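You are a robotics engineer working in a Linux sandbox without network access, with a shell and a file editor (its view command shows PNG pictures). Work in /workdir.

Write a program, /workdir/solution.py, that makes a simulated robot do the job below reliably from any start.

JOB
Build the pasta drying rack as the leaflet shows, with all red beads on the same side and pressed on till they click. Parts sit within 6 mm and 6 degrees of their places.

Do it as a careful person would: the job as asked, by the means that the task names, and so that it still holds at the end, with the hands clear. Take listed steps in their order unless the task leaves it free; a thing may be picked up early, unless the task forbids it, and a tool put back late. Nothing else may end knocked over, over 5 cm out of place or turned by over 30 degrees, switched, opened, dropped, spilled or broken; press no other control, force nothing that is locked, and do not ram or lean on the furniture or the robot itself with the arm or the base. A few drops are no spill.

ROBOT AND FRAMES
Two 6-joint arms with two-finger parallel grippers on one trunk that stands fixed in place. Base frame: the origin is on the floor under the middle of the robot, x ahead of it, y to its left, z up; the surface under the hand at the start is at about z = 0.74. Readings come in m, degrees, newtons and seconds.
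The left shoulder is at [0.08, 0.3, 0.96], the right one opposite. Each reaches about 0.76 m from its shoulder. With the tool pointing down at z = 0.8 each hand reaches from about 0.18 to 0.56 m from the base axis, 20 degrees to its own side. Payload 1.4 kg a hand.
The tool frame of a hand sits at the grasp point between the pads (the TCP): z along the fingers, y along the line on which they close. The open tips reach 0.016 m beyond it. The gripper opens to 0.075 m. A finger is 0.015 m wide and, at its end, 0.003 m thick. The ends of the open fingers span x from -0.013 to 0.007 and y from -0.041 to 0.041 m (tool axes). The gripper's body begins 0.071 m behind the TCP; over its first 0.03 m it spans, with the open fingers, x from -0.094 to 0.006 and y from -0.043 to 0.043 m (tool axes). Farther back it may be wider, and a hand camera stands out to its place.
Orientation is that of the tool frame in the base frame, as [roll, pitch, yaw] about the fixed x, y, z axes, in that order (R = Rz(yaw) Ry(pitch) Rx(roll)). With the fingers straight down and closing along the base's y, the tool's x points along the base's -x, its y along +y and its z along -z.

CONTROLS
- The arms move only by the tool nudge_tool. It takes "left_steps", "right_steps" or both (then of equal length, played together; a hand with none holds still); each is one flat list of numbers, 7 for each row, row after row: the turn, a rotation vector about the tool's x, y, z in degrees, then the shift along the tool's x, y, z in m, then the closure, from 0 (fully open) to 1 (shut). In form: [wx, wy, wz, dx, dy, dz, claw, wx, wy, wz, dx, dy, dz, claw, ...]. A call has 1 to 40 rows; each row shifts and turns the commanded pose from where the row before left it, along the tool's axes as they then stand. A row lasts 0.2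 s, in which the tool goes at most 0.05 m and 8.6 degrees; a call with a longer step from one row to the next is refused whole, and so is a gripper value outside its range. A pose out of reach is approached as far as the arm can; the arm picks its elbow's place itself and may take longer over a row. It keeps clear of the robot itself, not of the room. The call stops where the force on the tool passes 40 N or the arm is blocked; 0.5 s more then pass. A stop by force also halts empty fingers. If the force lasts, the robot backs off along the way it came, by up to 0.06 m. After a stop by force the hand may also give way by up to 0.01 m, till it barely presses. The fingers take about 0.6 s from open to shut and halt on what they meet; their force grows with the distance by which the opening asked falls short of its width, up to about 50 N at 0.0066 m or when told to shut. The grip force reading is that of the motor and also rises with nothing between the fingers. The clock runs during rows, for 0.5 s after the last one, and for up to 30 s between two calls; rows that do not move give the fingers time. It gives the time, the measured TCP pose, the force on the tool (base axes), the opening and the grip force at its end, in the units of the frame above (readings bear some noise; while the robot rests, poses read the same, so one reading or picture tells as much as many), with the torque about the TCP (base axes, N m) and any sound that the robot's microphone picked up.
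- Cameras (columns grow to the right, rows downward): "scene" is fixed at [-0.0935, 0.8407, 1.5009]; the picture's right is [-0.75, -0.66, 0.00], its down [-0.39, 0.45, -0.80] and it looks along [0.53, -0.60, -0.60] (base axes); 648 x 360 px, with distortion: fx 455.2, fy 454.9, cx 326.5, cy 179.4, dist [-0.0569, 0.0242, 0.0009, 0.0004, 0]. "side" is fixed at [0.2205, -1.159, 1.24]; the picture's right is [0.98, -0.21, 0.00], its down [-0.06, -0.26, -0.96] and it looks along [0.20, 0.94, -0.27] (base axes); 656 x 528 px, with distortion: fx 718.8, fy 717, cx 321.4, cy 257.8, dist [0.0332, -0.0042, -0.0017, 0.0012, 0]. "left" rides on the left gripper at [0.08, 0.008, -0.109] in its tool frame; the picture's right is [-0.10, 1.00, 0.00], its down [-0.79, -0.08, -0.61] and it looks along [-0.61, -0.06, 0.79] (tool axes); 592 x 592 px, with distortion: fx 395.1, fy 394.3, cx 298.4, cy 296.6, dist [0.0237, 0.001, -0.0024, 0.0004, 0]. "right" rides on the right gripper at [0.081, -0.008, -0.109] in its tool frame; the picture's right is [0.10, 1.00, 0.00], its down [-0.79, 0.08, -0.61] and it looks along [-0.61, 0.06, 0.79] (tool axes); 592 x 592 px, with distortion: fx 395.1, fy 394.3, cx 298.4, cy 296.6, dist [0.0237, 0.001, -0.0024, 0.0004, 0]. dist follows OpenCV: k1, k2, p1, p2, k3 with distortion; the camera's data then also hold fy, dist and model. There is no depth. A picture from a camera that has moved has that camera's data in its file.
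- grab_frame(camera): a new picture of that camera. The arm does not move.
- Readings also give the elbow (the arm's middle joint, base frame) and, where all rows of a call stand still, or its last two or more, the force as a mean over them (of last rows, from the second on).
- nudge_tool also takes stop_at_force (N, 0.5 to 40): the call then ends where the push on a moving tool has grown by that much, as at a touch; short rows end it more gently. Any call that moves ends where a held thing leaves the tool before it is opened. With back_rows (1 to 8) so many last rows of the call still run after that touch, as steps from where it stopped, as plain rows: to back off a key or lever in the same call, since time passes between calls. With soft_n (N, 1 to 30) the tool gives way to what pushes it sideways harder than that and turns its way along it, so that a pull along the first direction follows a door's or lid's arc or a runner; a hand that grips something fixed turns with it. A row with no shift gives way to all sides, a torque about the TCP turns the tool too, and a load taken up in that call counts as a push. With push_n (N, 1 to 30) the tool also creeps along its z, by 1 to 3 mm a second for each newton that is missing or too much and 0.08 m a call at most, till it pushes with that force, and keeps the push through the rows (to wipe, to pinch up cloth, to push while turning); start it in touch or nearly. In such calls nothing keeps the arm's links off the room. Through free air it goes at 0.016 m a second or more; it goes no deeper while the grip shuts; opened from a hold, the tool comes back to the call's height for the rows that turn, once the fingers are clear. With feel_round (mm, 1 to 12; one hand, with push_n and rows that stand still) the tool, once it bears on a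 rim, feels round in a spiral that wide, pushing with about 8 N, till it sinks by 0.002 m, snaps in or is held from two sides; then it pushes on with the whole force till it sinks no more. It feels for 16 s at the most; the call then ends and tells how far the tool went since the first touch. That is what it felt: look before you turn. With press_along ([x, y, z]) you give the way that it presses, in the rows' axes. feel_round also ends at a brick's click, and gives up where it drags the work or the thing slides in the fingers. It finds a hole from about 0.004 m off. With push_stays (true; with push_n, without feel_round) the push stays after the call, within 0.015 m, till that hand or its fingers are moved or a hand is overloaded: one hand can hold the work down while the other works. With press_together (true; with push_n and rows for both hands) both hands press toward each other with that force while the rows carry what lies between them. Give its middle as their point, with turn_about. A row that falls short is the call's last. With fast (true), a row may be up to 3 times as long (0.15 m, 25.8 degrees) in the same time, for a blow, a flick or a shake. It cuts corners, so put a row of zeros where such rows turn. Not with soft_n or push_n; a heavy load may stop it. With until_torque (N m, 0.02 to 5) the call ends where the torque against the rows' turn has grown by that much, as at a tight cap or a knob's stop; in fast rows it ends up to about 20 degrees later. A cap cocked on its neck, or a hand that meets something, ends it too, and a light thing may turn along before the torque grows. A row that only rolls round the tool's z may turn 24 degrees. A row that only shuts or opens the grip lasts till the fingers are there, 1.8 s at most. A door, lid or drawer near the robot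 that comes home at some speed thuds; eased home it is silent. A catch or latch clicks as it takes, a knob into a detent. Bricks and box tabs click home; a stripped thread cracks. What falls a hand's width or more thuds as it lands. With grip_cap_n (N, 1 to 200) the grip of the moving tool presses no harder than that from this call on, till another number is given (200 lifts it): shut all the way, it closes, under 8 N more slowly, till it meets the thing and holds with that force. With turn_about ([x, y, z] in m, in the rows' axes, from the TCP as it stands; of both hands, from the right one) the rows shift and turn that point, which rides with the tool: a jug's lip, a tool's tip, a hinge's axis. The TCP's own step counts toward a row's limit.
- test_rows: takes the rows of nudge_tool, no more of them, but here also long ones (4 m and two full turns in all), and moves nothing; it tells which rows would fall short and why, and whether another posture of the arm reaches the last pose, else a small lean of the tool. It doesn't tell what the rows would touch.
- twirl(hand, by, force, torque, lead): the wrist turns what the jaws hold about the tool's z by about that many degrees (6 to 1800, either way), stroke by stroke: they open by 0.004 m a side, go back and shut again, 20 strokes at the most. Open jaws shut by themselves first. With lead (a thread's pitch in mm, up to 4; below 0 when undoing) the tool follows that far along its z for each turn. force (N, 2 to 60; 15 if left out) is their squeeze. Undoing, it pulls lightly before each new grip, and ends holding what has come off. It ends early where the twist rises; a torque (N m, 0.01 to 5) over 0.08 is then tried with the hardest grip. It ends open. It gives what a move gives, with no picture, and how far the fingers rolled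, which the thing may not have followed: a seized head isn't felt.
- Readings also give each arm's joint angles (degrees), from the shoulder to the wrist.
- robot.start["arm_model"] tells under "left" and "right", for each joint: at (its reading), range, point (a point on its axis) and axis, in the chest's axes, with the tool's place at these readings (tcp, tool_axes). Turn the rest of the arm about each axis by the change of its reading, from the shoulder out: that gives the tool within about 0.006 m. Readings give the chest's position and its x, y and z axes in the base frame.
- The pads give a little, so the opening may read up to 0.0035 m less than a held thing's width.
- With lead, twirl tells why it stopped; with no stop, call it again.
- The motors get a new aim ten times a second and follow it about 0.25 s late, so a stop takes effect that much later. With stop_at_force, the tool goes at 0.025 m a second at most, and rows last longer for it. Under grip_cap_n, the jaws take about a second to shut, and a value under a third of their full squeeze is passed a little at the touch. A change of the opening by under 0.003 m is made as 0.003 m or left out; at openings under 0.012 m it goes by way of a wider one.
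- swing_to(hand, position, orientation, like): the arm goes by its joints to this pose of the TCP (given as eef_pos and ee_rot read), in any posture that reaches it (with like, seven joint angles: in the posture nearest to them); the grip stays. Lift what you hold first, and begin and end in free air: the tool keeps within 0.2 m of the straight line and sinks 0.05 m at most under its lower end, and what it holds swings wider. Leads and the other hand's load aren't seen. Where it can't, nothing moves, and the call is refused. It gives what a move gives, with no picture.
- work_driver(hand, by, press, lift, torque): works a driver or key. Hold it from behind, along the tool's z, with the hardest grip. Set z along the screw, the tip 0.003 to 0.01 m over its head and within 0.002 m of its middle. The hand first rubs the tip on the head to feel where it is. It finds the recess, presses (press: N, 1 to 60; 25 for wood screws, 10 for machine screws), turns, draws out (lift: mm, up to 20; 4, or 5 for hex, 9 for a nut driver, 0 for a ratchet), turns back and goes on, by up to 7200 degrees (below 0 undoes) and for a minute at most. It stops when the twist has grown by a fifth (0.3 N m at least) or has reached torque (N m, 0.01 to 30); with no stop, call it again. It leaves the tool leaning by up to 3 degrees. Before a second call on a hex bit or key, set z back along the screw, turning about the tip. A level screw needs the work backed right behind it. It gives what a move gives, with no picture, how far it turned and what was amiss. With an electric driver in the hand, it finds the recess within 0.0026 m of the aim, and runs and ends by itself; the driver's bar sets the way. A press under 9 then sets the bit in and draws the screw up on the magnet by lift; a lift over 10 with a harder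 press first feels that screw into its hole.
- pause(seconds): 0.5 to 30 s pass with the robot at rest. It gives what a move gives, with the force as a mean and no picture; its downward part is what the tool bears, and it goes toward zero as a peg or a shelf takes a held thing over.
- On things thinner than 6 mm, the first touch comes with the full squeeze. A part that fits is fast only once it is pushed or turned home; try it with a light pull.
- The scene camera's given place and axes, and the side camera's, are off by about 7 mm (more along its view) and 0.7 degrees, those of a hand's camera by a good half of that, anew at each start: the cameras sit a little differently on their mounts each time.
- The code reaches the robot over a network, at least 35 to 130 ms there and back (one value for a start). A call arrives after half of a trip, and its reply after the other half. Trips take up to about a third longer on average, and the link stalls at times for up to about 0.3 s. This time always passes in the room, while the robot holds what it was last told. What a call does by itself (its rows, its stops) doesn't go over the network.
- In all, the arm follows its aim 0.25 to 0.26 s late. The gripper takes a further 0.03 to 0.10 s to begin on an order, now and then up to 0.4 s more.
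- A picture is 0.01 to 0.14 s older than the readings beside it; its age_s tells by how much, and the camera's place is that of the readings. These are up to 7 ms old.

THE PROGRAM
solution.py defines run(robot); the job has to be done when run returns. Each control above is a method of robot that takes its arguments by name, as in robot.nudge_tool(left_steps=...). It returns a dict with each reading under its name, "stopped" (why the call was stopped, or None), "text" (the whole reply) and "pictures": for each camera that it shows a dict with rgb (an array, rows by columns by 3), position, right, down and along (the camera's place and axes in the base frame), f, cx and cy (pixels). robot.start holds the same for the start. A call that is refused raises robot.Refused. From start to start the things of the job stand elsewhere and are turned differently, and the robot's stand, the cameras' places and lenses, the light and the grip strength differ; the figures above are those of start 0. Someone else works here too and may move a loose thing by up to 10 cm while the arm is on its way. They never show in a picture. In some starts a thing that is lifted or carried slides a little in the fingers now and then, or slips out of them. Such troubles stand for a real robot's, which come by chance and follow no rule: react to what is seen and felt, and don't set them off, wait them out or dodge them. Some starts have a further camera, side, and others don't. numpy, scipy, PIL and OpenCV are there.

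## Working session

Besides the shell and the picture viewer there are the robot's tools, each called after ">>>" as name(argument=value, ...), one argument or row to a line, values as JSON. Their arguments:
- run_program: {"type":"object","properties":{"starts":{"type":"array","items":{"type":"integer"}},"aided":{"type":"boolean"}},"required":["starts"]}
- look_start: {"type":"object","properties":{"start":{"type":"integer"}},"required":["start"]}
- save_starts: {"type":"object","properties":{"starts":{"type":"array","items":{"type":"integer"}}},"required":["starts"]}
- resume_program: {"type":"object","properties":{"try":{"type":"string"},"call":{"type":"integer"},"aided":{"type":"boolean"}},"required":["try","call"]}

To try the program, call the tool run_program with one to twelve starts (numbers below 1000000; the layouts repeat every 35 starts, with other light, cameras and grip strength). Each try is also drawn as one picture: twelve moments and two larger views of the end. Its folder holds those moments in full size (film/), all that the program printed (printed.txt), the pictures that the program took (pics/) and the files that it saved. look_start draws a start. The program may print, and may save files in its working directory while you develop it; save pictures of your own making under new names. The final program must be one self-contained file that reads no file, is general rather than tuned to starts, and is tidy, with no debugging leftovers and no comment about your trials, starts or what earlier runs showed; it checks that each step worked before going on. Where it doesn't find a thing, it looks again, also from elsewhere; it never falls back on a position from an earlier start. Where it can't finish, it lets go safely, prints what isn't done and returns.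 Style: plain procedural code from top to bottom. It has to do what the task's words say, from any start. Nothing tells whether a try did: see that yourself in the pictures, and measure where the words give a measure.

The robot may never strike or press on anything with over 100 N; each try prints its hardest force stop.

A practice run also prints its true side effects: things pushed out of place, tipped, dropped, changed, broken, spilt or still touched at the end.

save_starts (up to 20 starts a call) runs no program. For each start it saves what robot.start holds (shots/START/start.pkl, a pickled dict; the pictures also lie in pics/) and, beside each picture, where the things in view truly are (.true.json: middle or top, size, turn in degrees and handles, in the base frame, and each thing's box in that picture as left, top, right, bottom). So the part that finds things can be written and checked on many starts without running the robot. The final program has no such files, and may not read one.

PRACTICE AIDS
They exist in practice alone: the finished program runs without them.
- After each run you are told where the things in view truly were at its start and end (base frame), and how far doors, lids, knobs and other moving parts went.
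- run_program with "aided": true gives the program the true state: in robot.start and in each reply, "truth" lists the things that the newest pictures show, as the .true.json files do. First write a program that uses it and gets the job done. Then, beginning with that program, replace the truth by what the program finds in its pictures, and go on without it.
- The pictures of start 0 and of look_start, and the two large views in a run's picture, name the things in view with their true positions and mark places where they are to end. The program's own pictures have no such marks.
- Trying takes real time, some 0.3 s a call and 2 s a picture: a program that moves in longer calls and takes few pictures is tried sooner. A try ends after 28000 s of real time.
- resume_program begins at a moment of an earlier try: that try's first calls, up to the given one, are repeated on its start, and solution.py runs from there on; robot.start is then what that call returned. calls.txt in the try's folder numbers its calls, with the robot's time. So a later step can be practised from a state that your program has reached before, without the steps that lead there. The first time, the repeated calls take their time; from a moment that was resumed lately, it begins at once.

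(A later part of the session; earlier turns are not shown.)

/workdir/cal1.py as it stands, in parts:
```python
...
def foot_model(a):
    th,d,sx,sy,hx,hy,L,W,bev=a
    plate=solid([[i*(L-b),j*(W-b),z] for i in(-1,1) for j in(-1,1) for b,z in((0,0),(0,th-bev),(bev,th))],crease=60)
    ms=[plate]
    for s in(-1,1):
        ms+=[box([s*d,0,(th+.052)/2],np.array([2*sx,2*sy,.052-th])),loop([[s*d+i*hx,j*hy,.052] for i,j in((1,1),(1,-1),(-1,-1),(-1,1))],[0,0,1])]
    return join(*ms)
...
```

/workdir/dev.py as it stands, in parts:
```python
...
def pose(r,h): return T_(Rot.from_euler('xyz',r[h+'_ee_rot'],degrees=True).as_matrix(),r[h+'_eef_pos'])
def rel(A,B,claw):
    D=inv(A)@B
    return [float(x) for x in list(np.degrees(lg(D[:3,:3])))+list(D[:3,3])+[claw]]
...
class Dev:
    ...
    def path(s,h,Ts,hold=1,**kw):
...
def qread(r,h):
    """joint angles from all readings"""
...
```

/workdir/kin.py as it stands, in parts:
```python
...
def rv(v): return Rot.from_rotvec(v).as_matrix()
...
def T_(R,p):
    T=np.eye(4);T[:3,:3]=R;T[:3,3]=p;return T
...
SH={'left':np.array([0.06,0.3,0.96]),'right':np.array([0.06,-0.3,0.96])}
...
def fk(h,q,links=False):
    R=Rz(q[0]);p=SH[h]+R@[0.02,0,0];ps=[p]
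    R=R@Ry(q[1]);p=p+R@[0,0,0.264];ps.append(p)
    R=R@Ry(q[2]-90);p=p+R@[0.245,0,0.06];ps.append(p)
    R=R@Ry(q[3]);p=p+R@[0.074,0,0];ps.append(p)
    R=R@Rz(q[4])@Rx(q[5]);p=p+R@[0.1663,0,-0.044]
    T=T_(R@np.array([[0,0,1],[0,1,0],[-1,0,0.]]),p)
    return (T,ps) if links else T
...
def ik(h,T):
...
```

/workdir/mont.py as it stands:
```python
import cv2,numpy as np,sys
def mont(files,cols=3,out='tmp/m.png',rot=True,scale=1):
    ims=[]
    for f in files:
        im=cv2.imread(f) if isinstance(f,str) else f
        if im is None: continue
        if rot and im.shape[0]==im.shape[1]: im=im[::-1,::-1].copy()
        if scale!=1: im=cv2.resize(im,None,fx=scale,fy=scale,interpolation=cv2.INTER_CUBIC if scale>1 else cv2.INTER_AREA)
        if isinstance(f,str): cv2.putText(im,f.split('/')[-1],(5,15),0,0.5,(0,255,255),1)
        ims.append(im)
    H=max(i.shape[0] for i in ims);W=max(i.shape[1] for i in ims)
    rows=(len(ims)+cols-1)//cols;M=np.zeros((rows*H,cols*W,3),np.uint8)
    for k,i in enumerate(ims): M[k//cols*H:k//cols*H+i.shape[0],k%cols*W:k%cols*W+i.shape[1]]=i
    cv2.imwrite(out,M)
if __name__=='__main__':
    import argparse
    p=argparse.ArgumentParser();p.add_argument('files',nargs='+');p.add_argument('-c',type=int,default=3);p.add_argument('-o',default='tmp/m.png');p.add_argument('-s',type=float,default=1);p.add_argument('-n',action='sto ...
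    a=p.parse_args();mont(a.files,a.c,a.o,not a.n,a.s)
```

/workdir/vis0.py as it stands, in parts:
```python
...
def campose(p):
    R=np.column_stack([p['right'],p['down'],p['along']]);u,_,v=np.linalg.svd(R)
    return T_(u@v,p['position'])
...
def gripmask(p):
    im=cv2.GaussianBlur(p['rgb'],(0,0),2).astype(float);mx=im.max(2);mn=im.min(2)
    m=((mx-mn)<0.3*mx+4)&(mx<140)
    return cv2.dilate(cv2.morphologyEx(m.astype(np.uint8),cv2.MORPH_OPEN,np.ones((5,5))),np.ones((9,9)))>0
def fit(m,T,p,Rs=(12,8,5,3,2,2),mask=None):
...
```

View /workdir/tmp/m.png

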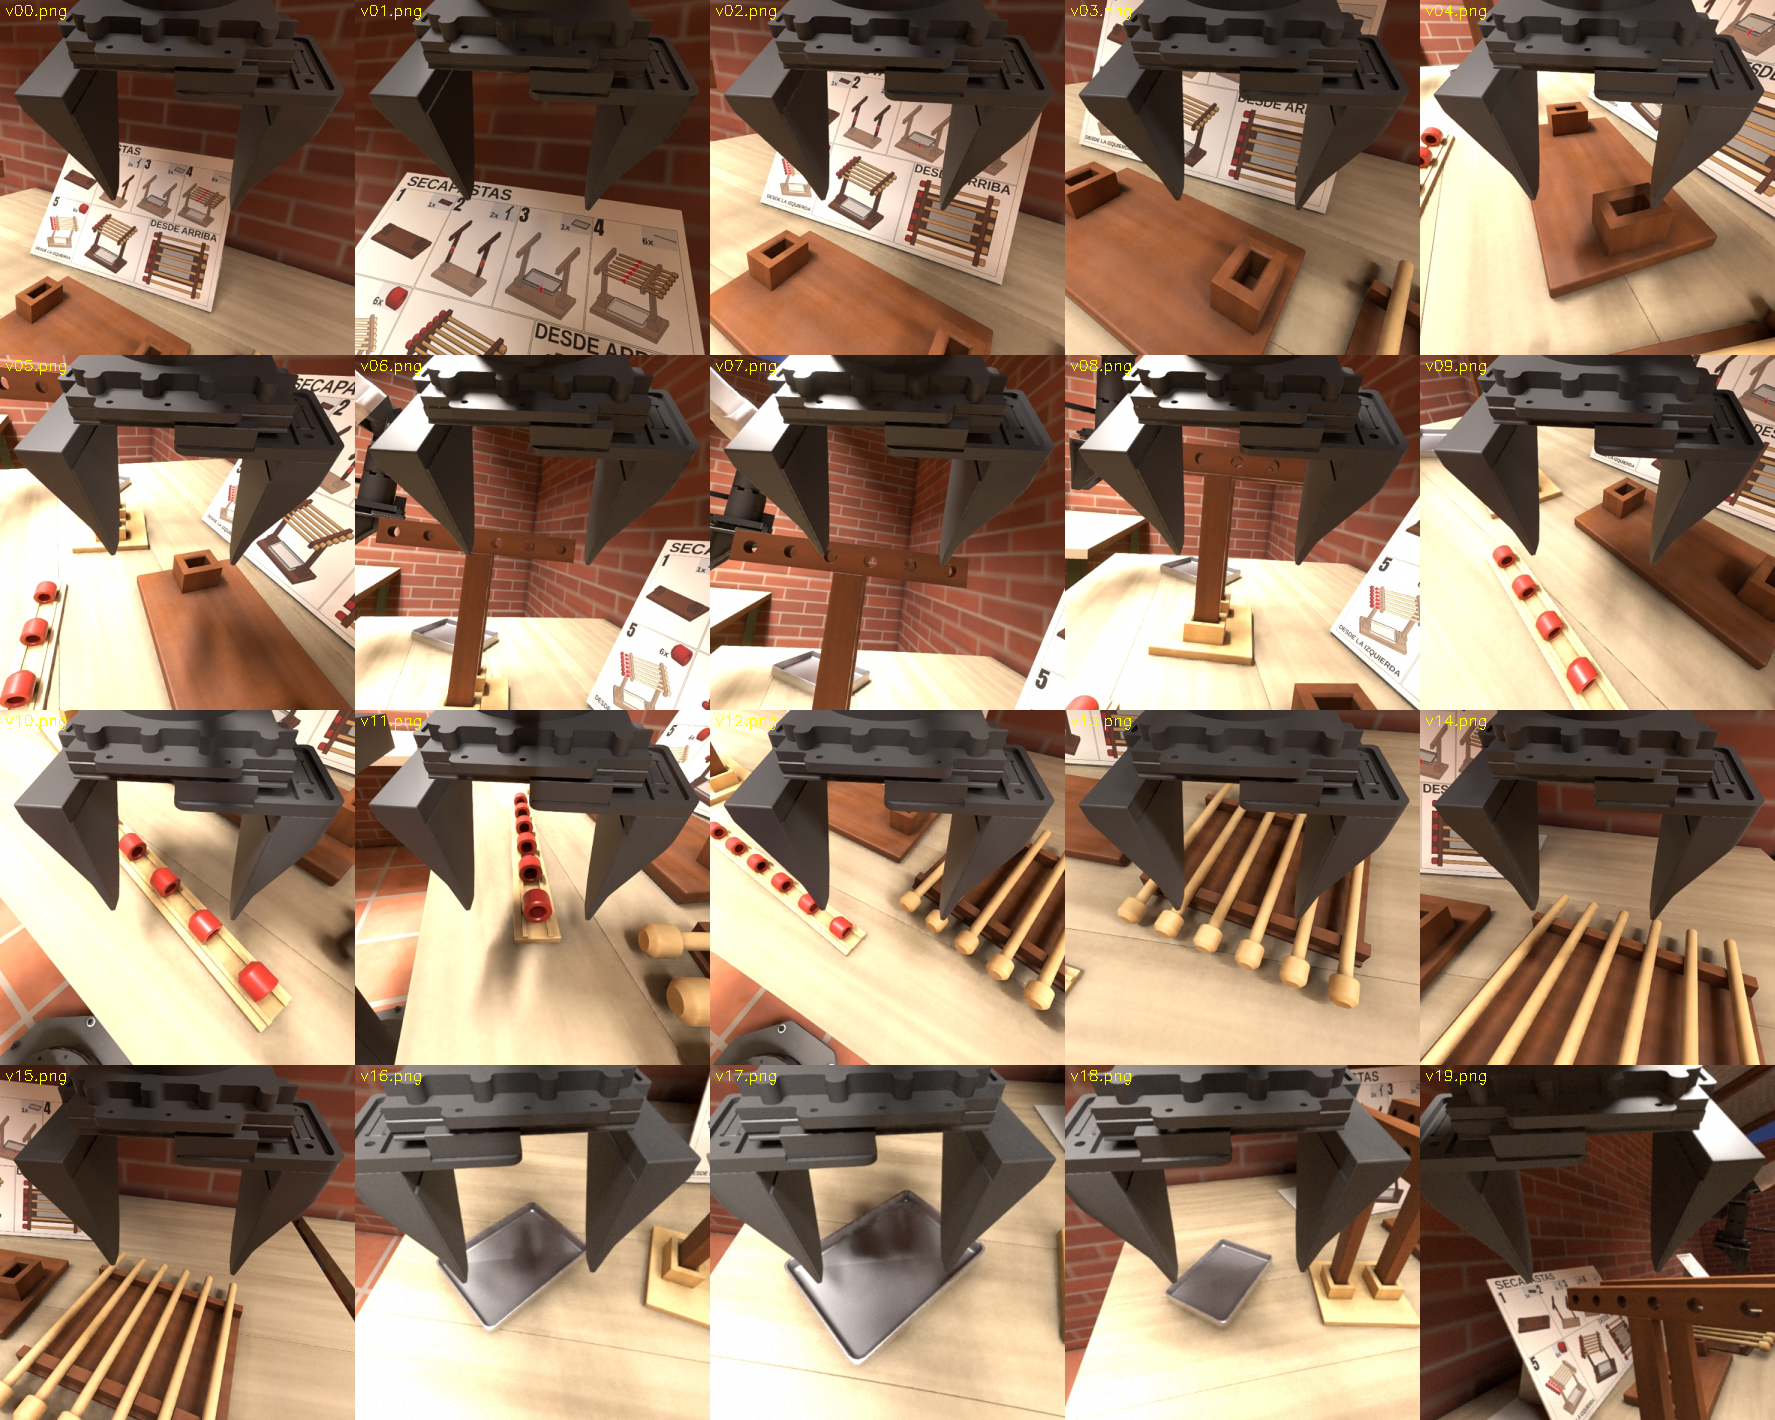

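View /workdir/tmp/m2.png

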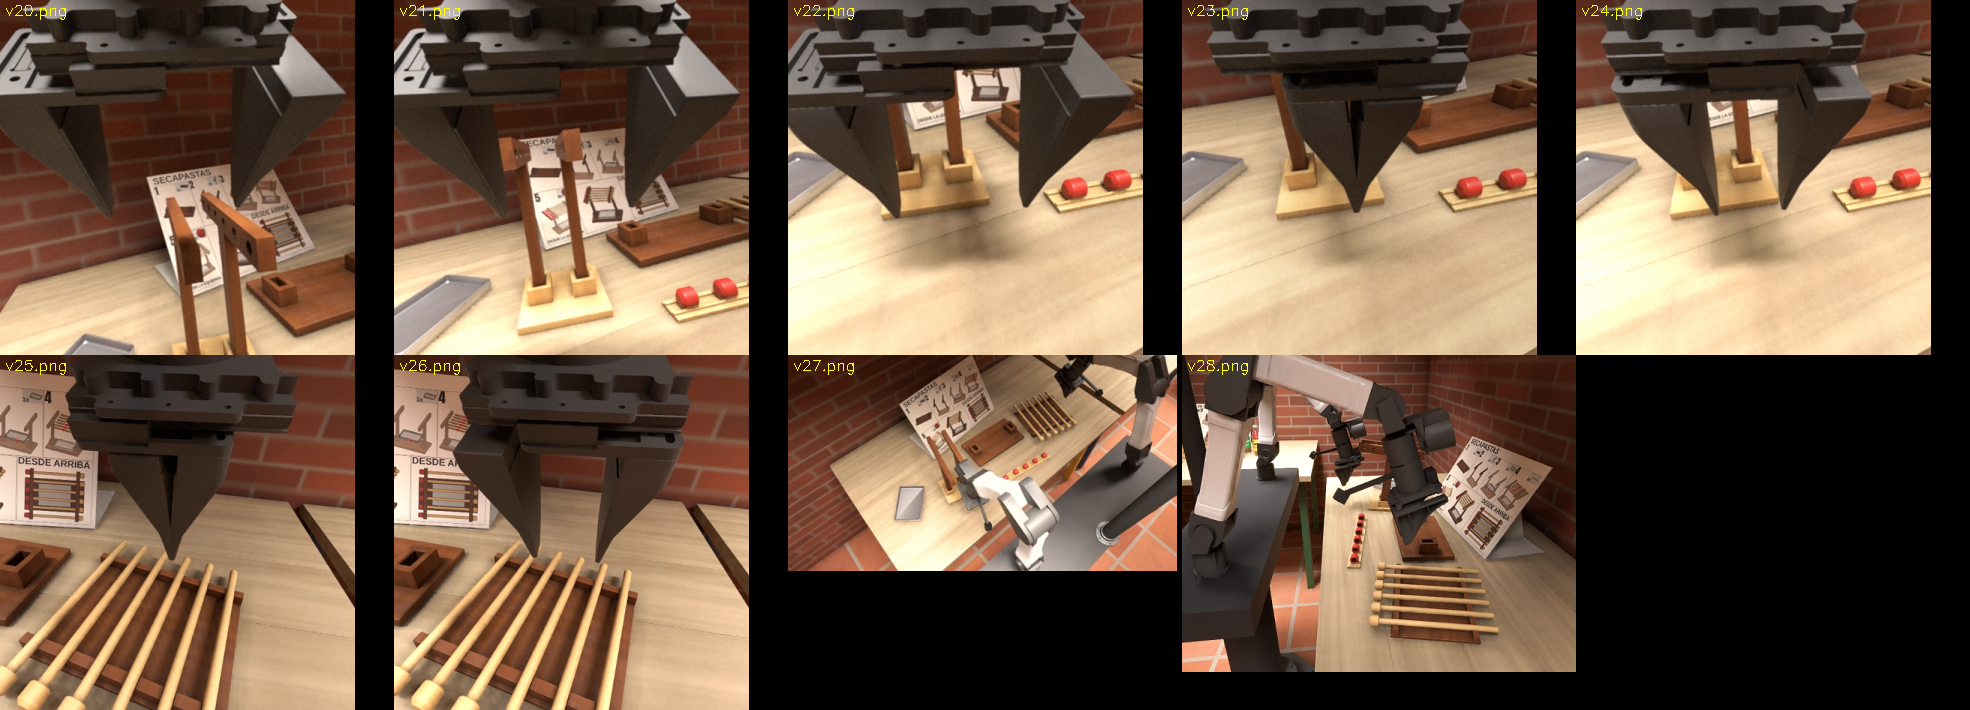

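```bash
cd /workdir; cp solution.py tmp/sol_calib.py; cat > solution.py <<'EOF'
import sys
sys.path.insert(0,'/workdir')
from dev import *
def run(robot):
    cmd={h:pose(robot.start,h) for h in SH};log=[]
    def send(Q,**kw):
        rows={}
        for h in Q:
            rows[h+'_steps']=[]
            for q in Q[h]:
                B=fk(h,q);rows[h+'_steps']+=rel(cmd[h],B,0);cmd[h]=B
        r=robot.nudge_tool(**rows,**kw)
        return {h:qread(r,h) for h in SH},r
    def go(G):
        A={h:ik(h,cmd[h])[0] for h in G};n=int(max(abs(G[h]-A[h]).max() for h in G)/3)+1
        return send({h:[A[h]+(G[h]-A[h])*min(1,i/n) for i in range(1,n+2)] for h in G})
    rng=np.random.default_rng(0)
    go({'left':np.array([0,-10,115,60,0,0.]),'right':np.array([0,-10,115,60,0,0.])})
    go({'left':np.array([45,-20,125,50,0,0.]),'right':np.array([-45,-20,125,50,0,0.])})
    thr=np.array([1.3,-2.2,1.9,-1.4,1.5,1.1])
    for P in [{'left':np.array([55,25,80,25,-40,30.]),'right':np.array([-55,10,110,30,40,-50.])},{'left':np.array([55,-10,110,55,10,-60.]),'right':np.array([-55,35,60,20,-10,20.])}]:
        go(P)
        for A in (.6,.8,1,1.2,1.4,1.7):
            for s in (1,-1):
                go({h:P[h]+s*4*np.sign(thr) for h in P});q,r=go(P);E=[q]
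                for ph in (1,-1,1):
                    q,r=send({h:[P[h]+ph*A*thr*(-1)**i for i in range(10)]+[P[h]] for h in P},fast=True);E.append(q)
                log.append((A,s,{h:np.array([e[h]-P[h] for e in E]) for h in P},r['stopped'],r['time']))
    pickle.dump(log,open('log.pkl','wb'))
EOF
```

```text
(no output)
```

>>> run_program(
  starts=[2],
)

```text
start 2: the program ran to its end; ended at 289 s after 124 calls; force stops 0; side effects: none; picture: runs/012_start2/film.png
truly, at the start (base frame, m): pasta rack foot middle [0.584, 0.116, 0.766], turned -105.0 degrees; flour tray middle [0.559, 0.541, 0.749], turned 29.0 degrees; rack upright middle [0.55, 0.377, 0.867], turned -90.0 degrees; rack upright middle [0.55, 0.313, 0.867], turned -90.0 degrees; drying rod middle [0.497, -0.147, 0.763], turned -73.0 degrees; drying rod middle [0.508, -0.186, 0.763], turned -73.0 degrees; drying rod middle [0.52, -0.224, 0.763], turned -73.0 degrees; drying rod middle [0.531, -0.262, 0.763], turned -73.0 degrees; drying rod middle [0.543, -0.301, 0.763], turned -73.0 degrees; drying rod middle [0.555, -0.339, 0.763], turned -73.0 degrees; end bead middle [0.39, 0.213, 0.757], turned 176.0 degrees; end bead middle [0.387, 0.159, 0.757], turned 176.0 degrees; end bead middle [0.384, 0.105, 0.757], turned 176.0 degrees; end bead middle [0.381, 0.052, 0.757], turned 176.0 degrees; end bead middle [0.377, -0.002, 0.757], turned 176.0 degrees; end bead middle [0.375, -0.056, 0.757], turned -3.0 degrees
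truly, at the end (base frame, m): pasta rack foot middle [0.584, 0.116, 0.766], turned -105.0 degrees; flour tray middle [0.559, 0.541, 0.749], turned 29.0 degrees; rack upright middle [0.55, 0.377, 0.867], turned -90.0 degrees; rack upright middle [0.55, 0.313, 0.867], turned -90.0 degrees; drying rod middle [0.497, -0.147, 0.763], turned -73.0 degrees; drying rod middle [0.508, -0.186, 0.763], turned -73.0 degrees; drying rod middle [0.52, -0.224, 0.763], turned -73.0 degrees; drying rod middle [0.531, -0.262, 0.763], turned -73.0 degrees; drying rod middle [0.543, -0.301, 0.763], turned -73.0 degrees; drying rod middle [0.555, -0.339, 0.763], turned -73.0 degrees; end bead middle [0.39, 0.213, 0.757], turned 176.0 degrees; end bead middle [0.387, 0.159, 0.757], turned 176.0 degrees; end bead middle [0.384, 0.105, 0.757], turned 176.0 degrees; end bead middle [0.381, 0.052, 0.757], turned 176.0 degrees; end bead middle [0.377, -0.002, 0.757], turned 176.0 degrees; end bead middle [0.375, -0.056, 0.757], turned -3.0 degrees
```

```bash
cd /workdir; python -c "
import pickle,numpy as np
np.set_printoptions(precision=2,suppress=True,linewidth=200,floatmode='fixed',sign=' ')
L=pickle.load(open('runs/012_start2/log.pkl','rb'))
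for h in ['left','right']:
  print(h)
  for A,s,E,st,t in L: print('%.1f %2d'%(A,s),*E[h])
"
```

```text
left
0.6  1 [ 0.12 -1.46  1.18 -1.08  0.99  0.82] [ 0.00 -0.76  0.50 -0.21  0.49  0.51] [ 0.06 -0.63  0.48 -0.11  0.47  0.38] [-0.07 -0.73  0.55 -0.11  0.52  0.22]
0.6 -1 [-0.37  1.91 -1.10  1.63 -0.57 -0.91] [-0.24  0.99 -0.01  0.50 -0.22 -0.62] [-0.22  0.77  0.53  0.16 -0.16 -0.50] [-0.15  0.68  0.61  0.10 -0.12 -0.50]
0.8  1 [ 0.03 -1.60  1.73 -0.96  1.00  0.91] [-0.03 -0.74  0.92 -0.50  0.51  0.42] [ 0.05 -0.59  0.68 -0.19  0.35  0.31] [-0.04 -0.57  0.68 -0.19  0.29  0.30]
0.8 -1 [ 0.01  1.57 -0.07  0.58 -1.01 -0.61] [-0.09  0.62  1.11 -0.19 -0.24 -0.31] [ 0.03  0.61  0.83 -0.16 -0.10 -0.29] [ 0.00  0.62  0.69 -0.20 -0.10 -0.20]
1.0  1 [ 0.35 -1.68  2.22 -1.39  0.73  1.21] [-0.06 -0.27  0.70 -0.56  0.40  0.30] [ 0.02 -0.23  0.70 -0.58  0.26  0.23] [-0.15 -0.22  0.63 -0.48  0.26  0.12]
1.0 -1 [-0.05  1.91 -0.50  0.69 -0.67 -0.90] [-0.20  0.73  0.50  0.08 -0.08 -0.30] [-0.21  0.73  0.69 -0.39  0.13 -0.27] [-0.11  0.68  0.60 -0.27  0.19 -0.24]
1.2  1 [-0.16 -1.58  1.81 -1.40  1.12  0.60] [-0.20 -0.20  0.35 -0.13  0.30  0.09] [ 0.20  0.02  0.55 -0.23  0.16  0.02] [-0.28 -0.03  0.62 -0.20  0.25  0.10]
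1.2 -1 [-0.08  1.81 -0.56  0.66 -0.72 -0.81] [-0.43  0.57  0.57  0.17  0.06 -0.24] [-0.08  0.45  0.95 -0.32  0.13 -0.10] [-0.25  0.32  0.89 -0.37  0.28 -0.03]
1.4  1 [ 0.09 -1.13  1.68 -1.49  0.91  0.91] [ 0.01  0.13 -0.10  0.49 -0.14  0.31] [-0.11  0.02  1.41 -0.59  0.49  0.09] [-0.17  0.11  0.63 -0.39 -0.06 -0.02]
1.4 -1 [-0.08  1.81  0.08  0.12 -0.88 -1.01] [-0.10  0.26  0.47 -0.23 -0.13 -0.18] [-0.02  0.27  0.42 -0.29  0.40 -0.11] [-0.19  0.40  0.15 -0.31  0.17  0.02]
1.7  1 [ 0.07 -1.06  0.86 -0.98  1.12  1.08] [-0.29  0.98 -0.29 -0.29 -0.02 -0.01] [ 0.15  0.51  0.89 -0.56  0.59  0.02] [-0.42  1.07 -1.14  0.43 -0.01 -0.11]
1.7 -1 [-0.19  2.49 -1.31  1.35 -0.64 -0.88] [-0.31  0.99 -0.93  0.41 -0.19 -0.10] [ 0.13  0.63  0.13 -0.17  0.53  0.10] [-0.38  1.12 -0.76  0.11 -0.08  0.02]
0.6  1 [-0.10 -0.15  1.29 -1.31  0.82  0.61] [ 0.09  0.28  0.84 -0.89  0.07  0.39] [-0.06  0.32  0.65 -0.66  0.12  0.31] [ 0.04  0.33  0.61 -0.61  0.00  0.38]
0.6 -1 [ 0.22  1.17 -0.47  0.18 -1.08 -0.56] [ 0.12  0.84 -0.07 -0.22 -0.39 -0.22] [ 0.19  0.80 -0.07 -0.23 -0.27 -0.10] [ 0.01  0.80 -0.07 -0.24 -0.21 -0.14]
0.8  1 [ 0.50 -0.11  1.50 -1.48  0.60  1.16] [ 0.26  0.39  0.97 -1.03  0.08  0.59] [ 0.13  0.56  0.72 -0.91  0.02  0.53] [-0.04  0.33  0.81 -0.85  0.02  0.50]
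0.8 -1 [-0.36  1.23 -0.37  0.30 -0.61 -0.92] [ 0.06  0.57  0.47 -0.31 -0.20 -0.43] [-0.01  0.51  0.53 -0.39 -0.20 -0.32] [ 0.09  0.60  0.59 -0.80 -0.18 -0.21]
1.0  1 [ 0.37 -0.42  1.96 -1.83  0.50  1.06] [-0.21  0.66  1.02 -1.10  0.01  0.22] [ 0.12  0.05  0.94 -0.92  0.05  0.08] [-0.11  0.30  0.88 -0.96  0.06  0.09]
1.0 -1 [-0.01  1.40 -0.03 -0.17 -0.80 -0.63] [ 0.29  0.67  0.81 -0.94 -0.29  0.12] [ 0.32  0.16  1.42 -1.29  0.00  0.19] [ 0.35  0.31  1.34 -1.23 -0.30  0.19]
1.2  1 [ 0.51 -0.44  2.65 -2.41  0.60  1.03] [ 0.54  0.68  1.17 -1.23 -0.37  0.78] [ 0.62  0.02  1.42 -1.31 -0.08  0.65] [ 0.62  0.94  1.31 -1.31 -0.31  0.69]
1.2 -1 [ 0.70  1.14  0.05 -0.41 -1.38  0.10] [ 0.64  0.45  1.65 -1.60 -0.43  0.59] [ 0.62 -0.20  1.71 -1.67 -0.10  0.59] [ 0.47  0.79  1.48 -1.50 -0.31  0.58]
1.4  1 [ 1.06 -0.19  2.62 -2.76  0.26  1.69] [ 0.61  0.62  1.58 -1.56 -0.56  0.89] [ 1.35 -0.35  1.90 -1.69 -0.21  0.98] [ 0.64  0.57  1.44 -1.30 -0.50  0.76]
1.4 -1 [ 0.73  1.06  0.38 -0.57 -1.42  0.10] [ 0.04  0.78  1.40 -1.21 -0.32  0.43] [ 0.36 -0.65  2.13 -1.61  0.15  0.50] [ 0.68  0.92  1.24 -1.20 -0.39  0.50]
1.7  1 [ 0.70 -0.19  2.56 -2.45  0.50  1.30] [ 0.38  1.14  1.19 -1.39 -0.68  0.71] [ 1.48 -0.62  2.20 -2.02 -0.09  0.90] [ 0.20  0.93  1.56 -1.43 -0.49  0.63]
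1.7 -1 [ 0.59  1.22  0.21 -0.50 -1.13  0.01] [ 0.73  0.93  1.33 -1.36 -0.71  0.79] [ 1.02 -0.64  2.64 -2.32  0.11  0.79] [ 1.09  1.44  1.37 -1.79 -0.97  0.91]
right
0.6  1 [ 0.23 -0.78  0.97 -0.60  0.86  0.40] [ 0.17 -0.45  0.63 -0.27  0.31  0.20] [ 0.22 -0.40  0.54 -0.09  0.28  0.20] [ 0.01 -0.31  0.36  0.13  0.24  0.02]
0.6 -1 [-0.21  1.15 -0.41  0.97 -1.15 -0.60] [-0.13  0.60 -0.06  0.68 -0.82 -0.30] [-0.11  0.55 -0.06  0.63 -0.59 -0.32] [ 0.00  0.52 -0.01  0.50 -0.50 -0.19]
0.8  1 [ 0.32 -1.52  1.47 -0.90  0.94  0.97] [ 0.16 -0.48  0.30  0.09  0.08  0.22] [ 0.10 -0.49  0.30  0.11  0.08  0.20] [ 0.15 -0.47  0.29  0.16 -0.07  0.19]
0.8 -1 [ 0.01  1.10 -0.60  0.83 -1.29 -0.40] [ 0.32  0.29  0.04  0.38 -0.66  0.18] [ 0.23  0.09  0.45 -0.02 -0.55  0.20] [ 0.22  0.08  0.56 -0.10 -0.48  0.19]
1.0  1 [ 0.27 -1.05  1.01 -0.64  0.98  0.91] [ 0.36 -0.40  0.37 -0.01 -0.06  0.41] [-0.07 -0.26  0.37  0.21 -0.06 -0.02] [-0.07  0.09 -0.08  0.40 -0.06 -0.22]
1.0 -1 [ 0.01  1.14 -0.41  0.82 -1.23 -0.52] [ 0.25  0.01  0.76  0.02 -0.57  0.08] [ 0.10  0.02  0.57  0.09 -0.50  0.09] [ 0.11 -0.03  0.43  0.22 -0.38  0.00]
1.2  1 [ 0.29 -1.31  1.87 -1.17  0.62  0.79] [-0.20 -0.25  0.58  0.06 -0.02 -0.19] [ 0.26 -0.28  0.76 -0.20 -0.01  0.08] [-0.12  0.04  0.21  0.32 -0.04 -0.19]
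1.2 -1 [-0.20  1.07 -0.64  1.06 -1.30 -0.59] [-0.22 -0.31  0.59  0.49 -0.21 -0.30] [-0.17 -0.26  0.50  0.40 -0.21 -0.32] [-0.53 -0.37  0.70  0.48 -0.11 -0.49]
1.4  1 [-0.32 -1.36  1.54 -0.10  1.19 -0.21] [-0.67  0.24 -0.20  0.88  0.06 -0.79] [-0.21 -0.29  0.68  0.43  0.00 -0.40] [-0.52 -0.07  0.19  0.77 -0.00 -0.56]
1.4 -1 [-0.41  0.96 -1.05  1.82 -1.20 -1.13] [-0.46  0.52 -0.41  0.95 -0.10 -0.51] [-0.28 -0.23  0.36  0.71  0.06 -0.49] [-0.41 -0.31  0.28  0.82 -0.13 -0.42]
1.7  1 [-0.13 -1.37  1.39 -0.23  1.01  0.01] [-0.78  0.71 -0.91  1.41  0.06 -0.90] [-0.25 -0.73  0.61  0.67  0.20 -0.40] [-0.84  0.86 -0.81  1.25 -0.19 -0.79]
1.7 -1 [-0.69  1.66 -1.58  2.14 -0.77 -1.42] [-0.98  0.57 -0.93  1.69 -0.00 -0.91] [ 0.03 -0.27  0.11  0.80  0.13 -0.31] [-0.63  0.44 -0.28  1.01 -0.13 -0.71]
0.6  1 [-0.47 -1.93  1.47 -1.09  1.08  0.28] [-0.35 -1.32  1.17 -0.65  0.46  0.18] [-0.38 -0.99  0.20  0.06  0.40  0.17] [-0.28 -0.93  0.18  0.07  0.28  0.17]
0.6 -1 [-0.40  2.34 -1.31  1.61 -0.44 -0.92] [-0.32  1.22 -0.17  0.85  0.02 -0.59] [-0.25  0.98  0.13  0.68  0.06 -0.51] [-0.22  0.98  0.12  0.67 -0.01 -0.51]
0.8  1 [-0.12 -1.74  1.54 -0.84  0.89  0.54] [-0.10 -0.57  0.24 -0.14  0.40  0.17] [-0.20 -0.56  0.19 -0.10  0.38  0.10] [-0.18 -0.42 -0.27  0.30  0.18  0.07]
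0.8 -1 [-0.17  2.41 -1.64  1.79 -0.60 -0.78] [-0.22  1.57 -0.93  1.30 -0.11 -0.46] [-0.25  1.35 -0.79  1.07  0.05 -0.32] [-0.24  1.31 -1.31  1.09  0.10 -0.28]
1.0  1 [-0.17 -1.19 -0.21  0.02  0.93  0.44] [-0.36 -0.38 -0.41  0.43  0.37 -0.20] [-0.19 -0.15 -1.14  0.72  0.24 -0.19] [-0.15 -0.15 -0.41  0.66  0.10 -0.16]
1.0 -1 [-0.29  2.38 -1.62  1.59 -0.51 -1.02] [-0.16  1.12 -0.21  0.68  0.02 -0.32] [-0.38  0.74 -1.13  0.90  0.29 -0.31] [-0.34  0.73 -0.93  0.89  0.23 -0.30]
1.2  1 [-0.33 -1.05 -0.09 -0.27  1.22  0.54] [-0.21  0.02 -1.06  0.80  0.20 -0.03] [-0.12  0.45 -0.76  0.62  0.31 -0.03] [-0.20  1.06 -2.51  1.25  0.20 -0.12]
1.2 -1 [-0.27  3.32 -3.28  2.87 -0.40 -0.90] [-0.07  0.86 -0.08  0.61 -0.22 -0.20] [-0.16  0.95 -1.71  1.12  0.22 -0.20] [-0.32  0.97 -1.82  1.28  0.04 -0.19]
1.4  1 [-0.06 -0.71 -0.24 -0.30  0.88  0.49] [-0.69  1.00 -1.49  1.00  0.30 -0.40] [ 0.01  0.80  0.07  0.40  0.34 -0.12] [ 0.09  0.98 -1.85  1.10 -0.33 -0.10]
1.4 -1 [-0.10  3.23 -3.01  2.48 -0.62 -1.09] [-0.41  1.28 -1.58  1.19  0.19 -0.29] [ 0.37  1.29 -1.72  1.00 -0.18 -0.00] [ 0.17  1.89 -3.60  1.63 -0.32  0.01]
1.7  1 [ 0.21 -0.30  0.16 -0.43  0.47  0.68] [-0.48  0.91 -2.21  1.27  0.01 -0.30] [ 0.08  0.93 -1.25  1.11  0.43 -0.10] [-0.42 -0.00  1.74 -0.18 -0.08 -0.22]
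1.7 -1 [-0.29  1.75 -0.32  1.19 -0.58 -0.89] [-0.33  0.33 -0.68  0.76 -0.11 -0.19] [ 0.20  0.10  0.92 -0.02  0.37  0.01] [-0.42  0.18  0.29  0.31 -0.13 -0.31]
```

```bash
cd /workdir; head -c 1500 runs/012_start2/calls.txt; echo; tail -n 3 runs/012_start2/calls.txt | cut -c1-600; python -c "
import pickle
L=pickle.load(open('runs/011_start3/log.pkl','rb'))
print(L[5]['r']['text']); print(L[5]['r'].keys()); print({k:v for k,v in L[5]['pic'].items() if k!='rgb'})
"
```

```text
1 3.4 s nudge_tool
2 7.5 s nudge_tool
3 11.8 s nudge_tool
4 13.0 s nudge_tool
5 14.3 s nudge_tool
6 17.2 s nudge_tool
7 20.1 s nudge_tool
8 22.9 s nudge_tool
9 24.4 s nudge_tool
10 25.7 s nudge_tool
11 28.6 s nudge_tool
12 31.4 s nudge_tool
13 34.3 s nudge_tool
14 35.6 s nudge_tool
15 36.9 s nudge_tool
16 39.8 s nudge_tool
17 42.6 s nudge_tool
18 45.5 s nudge_tool
19 46.8 s nudge_tool
20 48.0 s nudge_tool
21 50.9 s nudge_tool
22 53.8 s nudge_tool
23 56.7 s nudge_tool
24 58.0 s nudge_tool
25 59.2 s nudge_tool
26 62.1 s nudge_tool
27 65.3 s nudge_tool
28 68.2 s nudge_tool
29 69.4 s nudge_tool
30 70.7 s nudge_tool
31 73.8 s nudge_tool
32 76.6 s nudge_tool
33 79.5 s nudge_tool
34 80.8 s nudge_tool
35 82.1 s nudge_tool
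36 85.0 s nudge_tool
37 87.9 s nudge_tool
38 90.7 s nudge_tool
39 92.0 s nudge_tool
40 93.3 s nudge_tool
41 96.1 s nudge_tool
42 99.0 s nudge_tool
43 101.9 s nudge_tool
44 103.1 s nudge_tool
45 104.5 s nudge_tool
46 107.4 s nudge_tool
47 110.3 s nudge_tool
48 113.2 s nudge_tool
49 114.4 s nudge_tool
50 115.7 s nudge_tool
51 118.6 s nudge_tool
52 121.5 s nudge_tool
53 124.5 s nudge_tool
54 125.7 s nudge_tool
55 127.0 s nudge_tool
56 129.8 s nudge_tool
57 132.7 s nudge_tool
58 135.5 s nudge_tool
59 136.8 s nudge_tool
60 138.1 s nudge_tool
61 140.9 s nudge_tool
62 143.8 s nudge_tool
63 146.7 s nudge_tool
64 153.8 s nudge_tool
65 155.1 s nudge_tool
66 156.4 s nudge_tool
67 159.2 s nudge_tool
68 162.2 s nudge_tool
69 165.1 s nudge_tool
70 166.4 s nudge_tool
71 167.6 s nu
122 283.2 s nudge_tool
123 286.1 s nudge_tool
124 288.9 s nudge_tool
time: 38.8
left_eef_pos: [0.231, 0.4715, 0.9661]
left_ee_rot: [179.6, 24.0, -135.0]
left_ft_force: [1.9, 0.9, 0.2]
left_ft_torque: [-0.05, 0.06, 0.0]
left_width: 0.0749
left_grasp_force: 0.0
left_joint angles: [-44.8, -19.3, 0.0, 124.4, 51.0, 90.5, 0.2]
left_elbow: [0.0122, 0.2529, 1.209]
right_eef_pos: [0.5435, -0.0622, 0.8799]
right_ee_rot: [165.9, -37.0, 105.6]
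right_ft_force: [-3.5, -1.4, -1.3]
right_ft_torque: [-0.04, -0.08, 0.01]
right_width: 0.0749
right_grasp_force: 0.0
right_joint angles: [11.7, 52.2, 0.0, 67.2, 45.9, 53.2, 95.8]
right_elbow: [0.2841, -0.2539, 1.122]
right joints allow a turn about the tool's z of: [20.0, -220.0]
chest position: [0.0002, 0.0, 0.9601]
chest axes: [[1.0, 0.0, 0.0], [0.0, 1.0, 0.0], [0.0, 0.0, 1.0]]
dict_keys(['stopped', 'text', 'time', 'left_eef_pos', 'left_ee_rot', 'left_ft_force', 'left_ft_torque', 'left_width', 'left_grasp_force', 'left_joint angles', 'left_elbow', 'right_eef_pos', 'right_ee_rot', 'right_ft_force', 'right_ft_torque', 'right_width', 'right_grasp_force', 'right_joint angles', 'right_elbow', "right joints allow a turn about the tool's z of", 'chest position', 'chest axes', 'truth'])
{'position': array([ 0.5098, -0.0695,  1.0128]), 'right': array([0.9476, 0.1948, 0.2533]), 'down': array([ 0.1973, -0.9802,  0.0158]), 'along': array([ 0.2514,  0.035 , -0.9672]), 'f': 395.1, 'cx': 298.4, 'cy': 296.6, 'fy': 394.3, 'dist': array([ 0.0237,  0.001 , -0.0024,  0.0004,  0.    ]), 'model': 'radial', 'age_s': 0.101}
```

```bash
cd /workdir; cat > solution.py <<'EOF'
import sys
sys.path.insert(0,'/workdir')
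from dev import *
def run(robot):
    cmd={h:pose(robot.start,h) for h in SH};f=open('out.txt','w')
    np.set_printoptions(precision=2,suppress=True,linewidth=200,floatmode='fixed',sign=' ')
    def sendT(Q,**kw):
        rows={}
        for h in Q:
            rows[h+'_steps']=[]
            for B in Q[h]:
                rows[h+'_steps']+=rel(cmd[h],B,0);cmd[h]=B
        r=robot.nudge_tool(**rows,**kw)
        if r['stopped'] or 'short' in r['text']: print(r['text'],file=f)
        return {h:qread(r,h) for h in SH},r
    def send(Q,**kw): return sendT({h:[fk(h,q) for q in Q[h]] for h in Q},**kw)
    def go(G):
        A={h:ik(h,cmd[h])[0] for h in G};n=int(max(abs(G[h]-A[h]).max() for h in G)/3)+1
        return send({h:[A[h]+(G[h]-A[h])*min(1,i/n) for i in range(1,n+2)] for h in G})
    go({'left':np.array([0,-10,115,60,0,0.]),'right':np.array([0,-10,115,60,0,0.])})
    go({'left':np.array([45,-20,125,50,0,0.]),'right':np.array([-45,-20,125,50,0,0.])})
    thr=np.array([1.3,-2.2,1.9,-1.4,1.5,1.1])
    P={'left':np.array([55,25,80,25,-40,30.]),'right':np.array([-55,10,110,30,40,-50.])}
    def centre(tag):
        E=[]
        for s in (1,-1):
            go({h:P[h]+s*4*np.sign(thr) for h in P});E.append(go(P)[0])
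        for h in P:
            q=(E[0][h]+E[1][h])/2
            print(tag,h[0],q-P[h],(fk(h,q)[:3,3]-fk(h,P[h])[:3,3])*1000,(E[0][h]-E[1][h])/2,file=f,flush=True)
    go(P);centre('start');centre('again');centre('again')
    for k in range(6): sendT({h:[cmd[h]@T_(np.eye(3),[0,4e-5*(i+1),0]) for i in range(40)] for h in P})
    P0=P;P={h:ik(h,cmd[h])[0] for h in P};centre('tiny')
    for k in range(6): sendT({h:[cmd[h]@T_(rv([0,0,np.radians(.004*(i+1))]),[0,0,0]) for i in range(40)] for h in P})
    P={h:ik(h,cmd[h])[0] for h in P};centre('tinyrot')
    for A,fast in ((.7,False),(.7,True),(.77,False),(.77,True),(1.3,True),(1.4,True)):
        try:
            for k in range(6): send({h:[P[h]+A*thr*(-1)**i for i in range(38)]+[P[h]] for h in P},fast=fast)
        except robot.Refused as e: print(e,file=f);return
        centre('%.2f %d'%(A,fast))
    for k in range(3):
      for h in P:
        T=fk(h,P[h]);r=robot.swing_to(hand=h,position=[float(x) for x in T[:3,3]],orientation=[float(x) for x in Rot.from_matrix(T[:3,:3]).as_euler('xyz',degrees=True)])
        print(qread(r,h)-P[h],r['time'],file=f)
      centre('swing')
    print(r['text'],file=f)
EOF
```

```text
(no output)
```

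>>> run_program(
  starts=[2],
)

```text
start 2: the program ran to its end; ended at 500 s after 113 calls; force stops 0; side effects: none; picture: runs/013_start2/film.png
truly, at the start (base frame, m): pasta rack foot middle [0.584, 0.116, 0.766], turned -105.0 degrees; flour tray middle [0.559, 0.541, 0.749], turned 29.0 degrees; rack upright middle [0.55, 0.377, 0.867], turned -90.0 degrees; rack upright middle [0.55, 0.313, 0.867], turned -90.0 degrees; drying rod middle [0.497, -0.147, 0.763], turned -73.0 degrees; drying rod middle [0.508, -0.186, 0.763], turned -73.0 degrees; drying rod middle [0.52, -0.224, 0.763], turned -73.0 degrees; drying rod middle [0.531, -0.262, 0.763], turned -73.0 degrees; drying rod middle [0.543, -0.301, 0.763], turned -73.0 degrees; drying rod middle [0.555, -0.339, 0.763], turned -73.0 degrees; end bead middle [0.39, 0.213, 0.757], turned 176.0 degrees; end bead middle [0.387, 0.159, 0.757], turned 176.0 degrees; end bead middle [0.384, 0.105, 0.757], turned 176.0 degrees; end bead middle [0.381, 0.052, 0.757], turned 176.0 degrees; end bead middle [0.377, -0.002, 0.757], turned 176.0 degrees; end bead middle [0.375, -0.056, 0.757], turned -3.0 degrees
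truly, at the end (base frame, m): pasta rack foot middle [0.584, 0.116, 0.766], turned -105.0 degrees; flour tray middle [0.559, 0.541, 0.749], turned 29.0 degrees; rack upright middle [0.55, 0.377, 0.867], turned -90.0 degrees; rack upright middle [0.55, 0.313, 0.867], turned -90.0 degrees; drying rod middle [0.497, -0.147, 0.763], turned -73.0 degrees; drying rod middle [0.508, -0.186, 0.763], turned -73.0 degrees; drying rod middle [0.52, -0.224, 0.763], turned -73.0 degrees; drying rod middle [0.531, -0.262, 0.763], turned -73.0 degrees; drying rod middle [0.543, -0.301, 0.763], turned -73.0 degrees; drying rod middle [0.555, -0.339, 0.763], turned -73.0 degrees; end bead middle [0.39, 0.213, 0.757], turned 176.0 degrees; end bead middle [0.387, 0.159, 0.757], turned 176.0 degrees; end bead middle [0.384, 0.105, 0.757], turned 176.0 degrees; end bead middle [0.381, 0.052, 0.757], turned 176.0 degrees; end bead middle [0.377, -0.002, 0.757], turned 176.0 degrees; end bead middle [0.375, -0.056, 0.757], turned -3.0 degrees
```

```bash
cd /workdir; cat $(ls -d runs/* | tail -1)/out.txt
```

```text
start l [-0.03  0.31 -0.11  0.36  0.17  0.15] [-0.23 -0.02 -2.97] [ 0.06 -1.47  0.58 -0.67  1.00  0.86]
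start r [-0.05  0.43 -0.05  0.30 -0.06 -0.04] [-0.89  0.43 -3.06] [ 0.18 -1.12  0.96 -0.82  1.03  0.46]
again l [-0.18  0.12  0.29 -0.06  0.24 -0.03] [ 0.54 -1.06 -3.12] [ 0.07 -1.17  0.47 -0.64  0.72  1.04]
again r [-0.03  0.29 -0.01  0.40 -0.13 -0.11] [-1.24  0.69 -2.60] [ 0.37 -1.22  0.96 -0.89  0.94  0.89]
again l [-0.03  0.14  0.49 -0.14  0.16 -0.05] [-0.51 -0.62 -4.40] [ 0.02 -2.05  1.55 -1.35  1.04  0.95]
again r [-0.02 -0.07  0.26  0.37 -0.04 -0.18] [-1.60  1.80 -1.60] [ 0.25 -1.13  0.97 -0.85  0.93  0.59]
tiny l [-0.62 -1.71  3.25 -1.34  0.64 -0.64] [-1.05 -9.42 -4.47] [-0.00 -1.66  1.37 -1.19  1.09  0.75]
tiny r [-0.86  2.24 -2.75  1.94  0.31 -1.15] [-0.20 -9.19 -1.30] [ 0.27 -1.43  1.53 -1.20  1.00  0.65]
tinyrot l [-0.79 -1.37  2.48 -0.93  0.79 -1.74] [ 0.79 -9.75 -3.39] [ 0.20 -1.70  1.34 -1.22  0.81  1.04]
tinyrot r [-0.82  2.23 -2.35  1.44  0.28 -1.96] [-0.09 -9.57 -2.80] [ 0.26 -1.25  0.96 -0.96  0.88  0.64]
0.70 0 l [-0.99 -1.43  2.13 -0.41  0.81 -1.62] [  1.77 -11.41  -1.72] [-0.03 -1.89  1.20 -0.90  0.96  0.94]
0.70 0 r [-0.71  0.18 -1.11  2.15  0.26 -1.88] [-4.19 -2.53  2.31] [ 0.32 -1.28  1.04 -0.92  0.97  0.79]
0.70 1 l [-1.20 -1.44  1.18  0.29  0.99 -1.90] [  3.37 -11.87   2.93] [ 0.03 -2.02  1.72 -1.40  0.97  0.92]
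0.70 1 r [-0.42 -1.37  0.17  2.29  0.20 -1.60] [-6.57  4.20  4.51] [ 0.48 -1.27  1.09 -1.09  0.74  0.89]
0.77 0 l [-0.54 -1.69  0.44  1.80  0.52 -1.38] [ -1.88 -10.47   7.03] [ 0.10 -1.68  1.18 -1.11  0.90  0.91]
0.77 0 r [-1.09 -1.40  0.43  2.37  0.54 -2.14] [-9.92  2.41  3.55] [ 0.48 -1.07  0.97 -1.01  0.89  0.83]
0.77 1 l [ 0.07 -1.75 -1.12  3.54  0.02 -1.00] [-5.73 -8.12 14.45] [ 0.22 -1.73  1.41 -1.05  0.74  0.99]
0.77 1 r [-1.02 -1.42  0.91  1.95  0.37 -2.05] [-10.39   3.13   1.30] [ 0.31 -1.13  1.11 -0.89  0.90  0.65]
1.30 1 l [-0.90 -1.63 -3.05  4.72  0.80 -1.52] [  0.74 -11.38  22.85] [ 0.13 -1.62  1.16 -1.04  0.82  0.91]
1.30 1 r [-2.03 -0.37 -0.25  2.73  0.97 -3.10] [-12.50  -3.46   0.97] [ 0.24 -1.05  0.78 -0.44  1.11  0.50]
1.40 1 l [-0.20 -0.75 -5.06  6.50  0.21 -1.04] [-2.37 -6.81 25.12] [ 0.13 -1.34  0.48 -0.55  0.85  1.04]
1.40 1 r [-1.58 -1.86  2.86  0.88  0.75 -2.75] [-15.37   5.22  -4.97] [ 0.13 -1.11  1.09 -0.68  1.06  0.36]
[-0.19  0.41 -1.33  2.28 -0.54 -1.02] 479.9
[-0.29 -0.68  1.31  1.02 -0.30 -1.08] 480.9
swing l [-0.08  0.31  0.26 -0.07  0.13 -0.24] [ 0.25 -0.56 -4.51] [ 0.05 -1.64  1.07 -0.95  0.95  0.84]
swing r [ 0.14  0.01  0.45 -0.26 -0.27  0.11] [-0.54  1.25 -2.58] [ 0.28 -1.29  1.33 -1.28  1.08  0.81]
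[-0.06  1.72 -0.68  0.70 -0.71 -0.83] 486.9
[-0.13  1.29 -0.85  0.94 -1.33 -0.60] 487.7
swing l [ 0.14  0.48 -0.25  0.33 -0.03  0.08] [-0.75  1.19 -3.34] [ 0.07 -1.90  1.18 -1.17  0.99  0.60]
swing r [ 0.05  0.01  0.16  0.26 -0.09 -0.12] [-0.90  1.38 -1.45] [ 0.10 -0.91  0.94 -1.00  1.10  0.49]
[-0.01  2.07 -1.35  1.17 -0.59 -0.58] 493.8
[-0.08  0.92 -0.75  1.03 -1.10 -0.51] 494.7
swing l [ 0.18  0.62  0.11  0.03 -0.08  0.01] [-0.96  1.24 -6.26] [ 0.02 -1.49  0.94 -0.97  1.08  0.92]
swing r [-0.05  0.17  0.16  0.05 -0.23  0.06] [-1.22  0.12 -2.35] [ 0.06 -0.97  0.99 -0.88  1.10  0.53]
time: 494.7
left_eef_pos: [0.4359, 0.688, 1.0147]
left_ee_rot: [179.9, 59.5, -174.2]
left_ft_force: [2.8, 5.8, 1.8]
left_ft_torque: [-0.08, 0.0, 0.0]
left_width: 0.0749
left_grasp_force: 0.1
left_joint angles: [-55.8, 28.7, 0.0, 76.1, 27.5, 48.8, -31.0]
left_elbow: [0.143, 0.4211, 1.1911]
right_eef_pos: [0.3497, -0.5703, 0.9373]
right_ee_rot: [-179.2, 47.0, -174.8]
right_ft_force: [1.9, -2.4, 0.7]
right_ft_torque: [0.0, 0.06, -0.03]
right_width: 0.0749
right_grasp_force: 0.0
right_joint angles: [-54.3, 9.2, 0.0, 111.4, 30.1, 51.5, -48.7]
right_elbow: [0.0959, -0.351, 1.2211]
chest position: [0.0001, 0.0001, 0.96]
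chest axes: [[1.0, 0.0, 0.0], [0.0, 1.0, 0.0], [0.0, 0.0, 1.0]]
```

```bash
cd /workdir; cat > refit.py <<'EOF'
from cal1 import *
A=np.array([18.2,105.6,19.4,26.35,10.0,16.8,135,73.8,1.2])/1000
m=foot_model(A)
for s in sys.argv[1:]:
    L=pickle.load(open(f'runs/011_start{s}/log.pkl','rb'));W,out=pickle.load(open(f'tmp/fit{s}.pkl','rb'));D=[]
    for l,(T,q) in zip(L,out):
        p=l['pic'];mask=gripmask(p);T,q=fit(m,T,p,(4,3,2,1.5),mask);p.pop('lin');h=l['cam']
        D.append(dict(h=h,T=T,qual=q,q=qread(l['r'],h),cam=campose(p),cmd=ik(h,l['cmd'][h])[0],F=l['r'][h+'_ft_force'],M=l['r'][h+'_ft_torque']))
    pickle.dump((W,D),open(f'tmp/cal{s}.pkl','wb'));print(s,np.percentile([d['qual'] for d in D],[0,10,50,90]))
EOF
(python refit.py 3 20 & python refit.py 22; wait)
```

```text
22 [0.4206 0.7143 0.8205 0.9042]
3 [0.6151 0.7623 0.8381 0.9384]
20 [0.3898 0.7605 0.85   0.9043]
```

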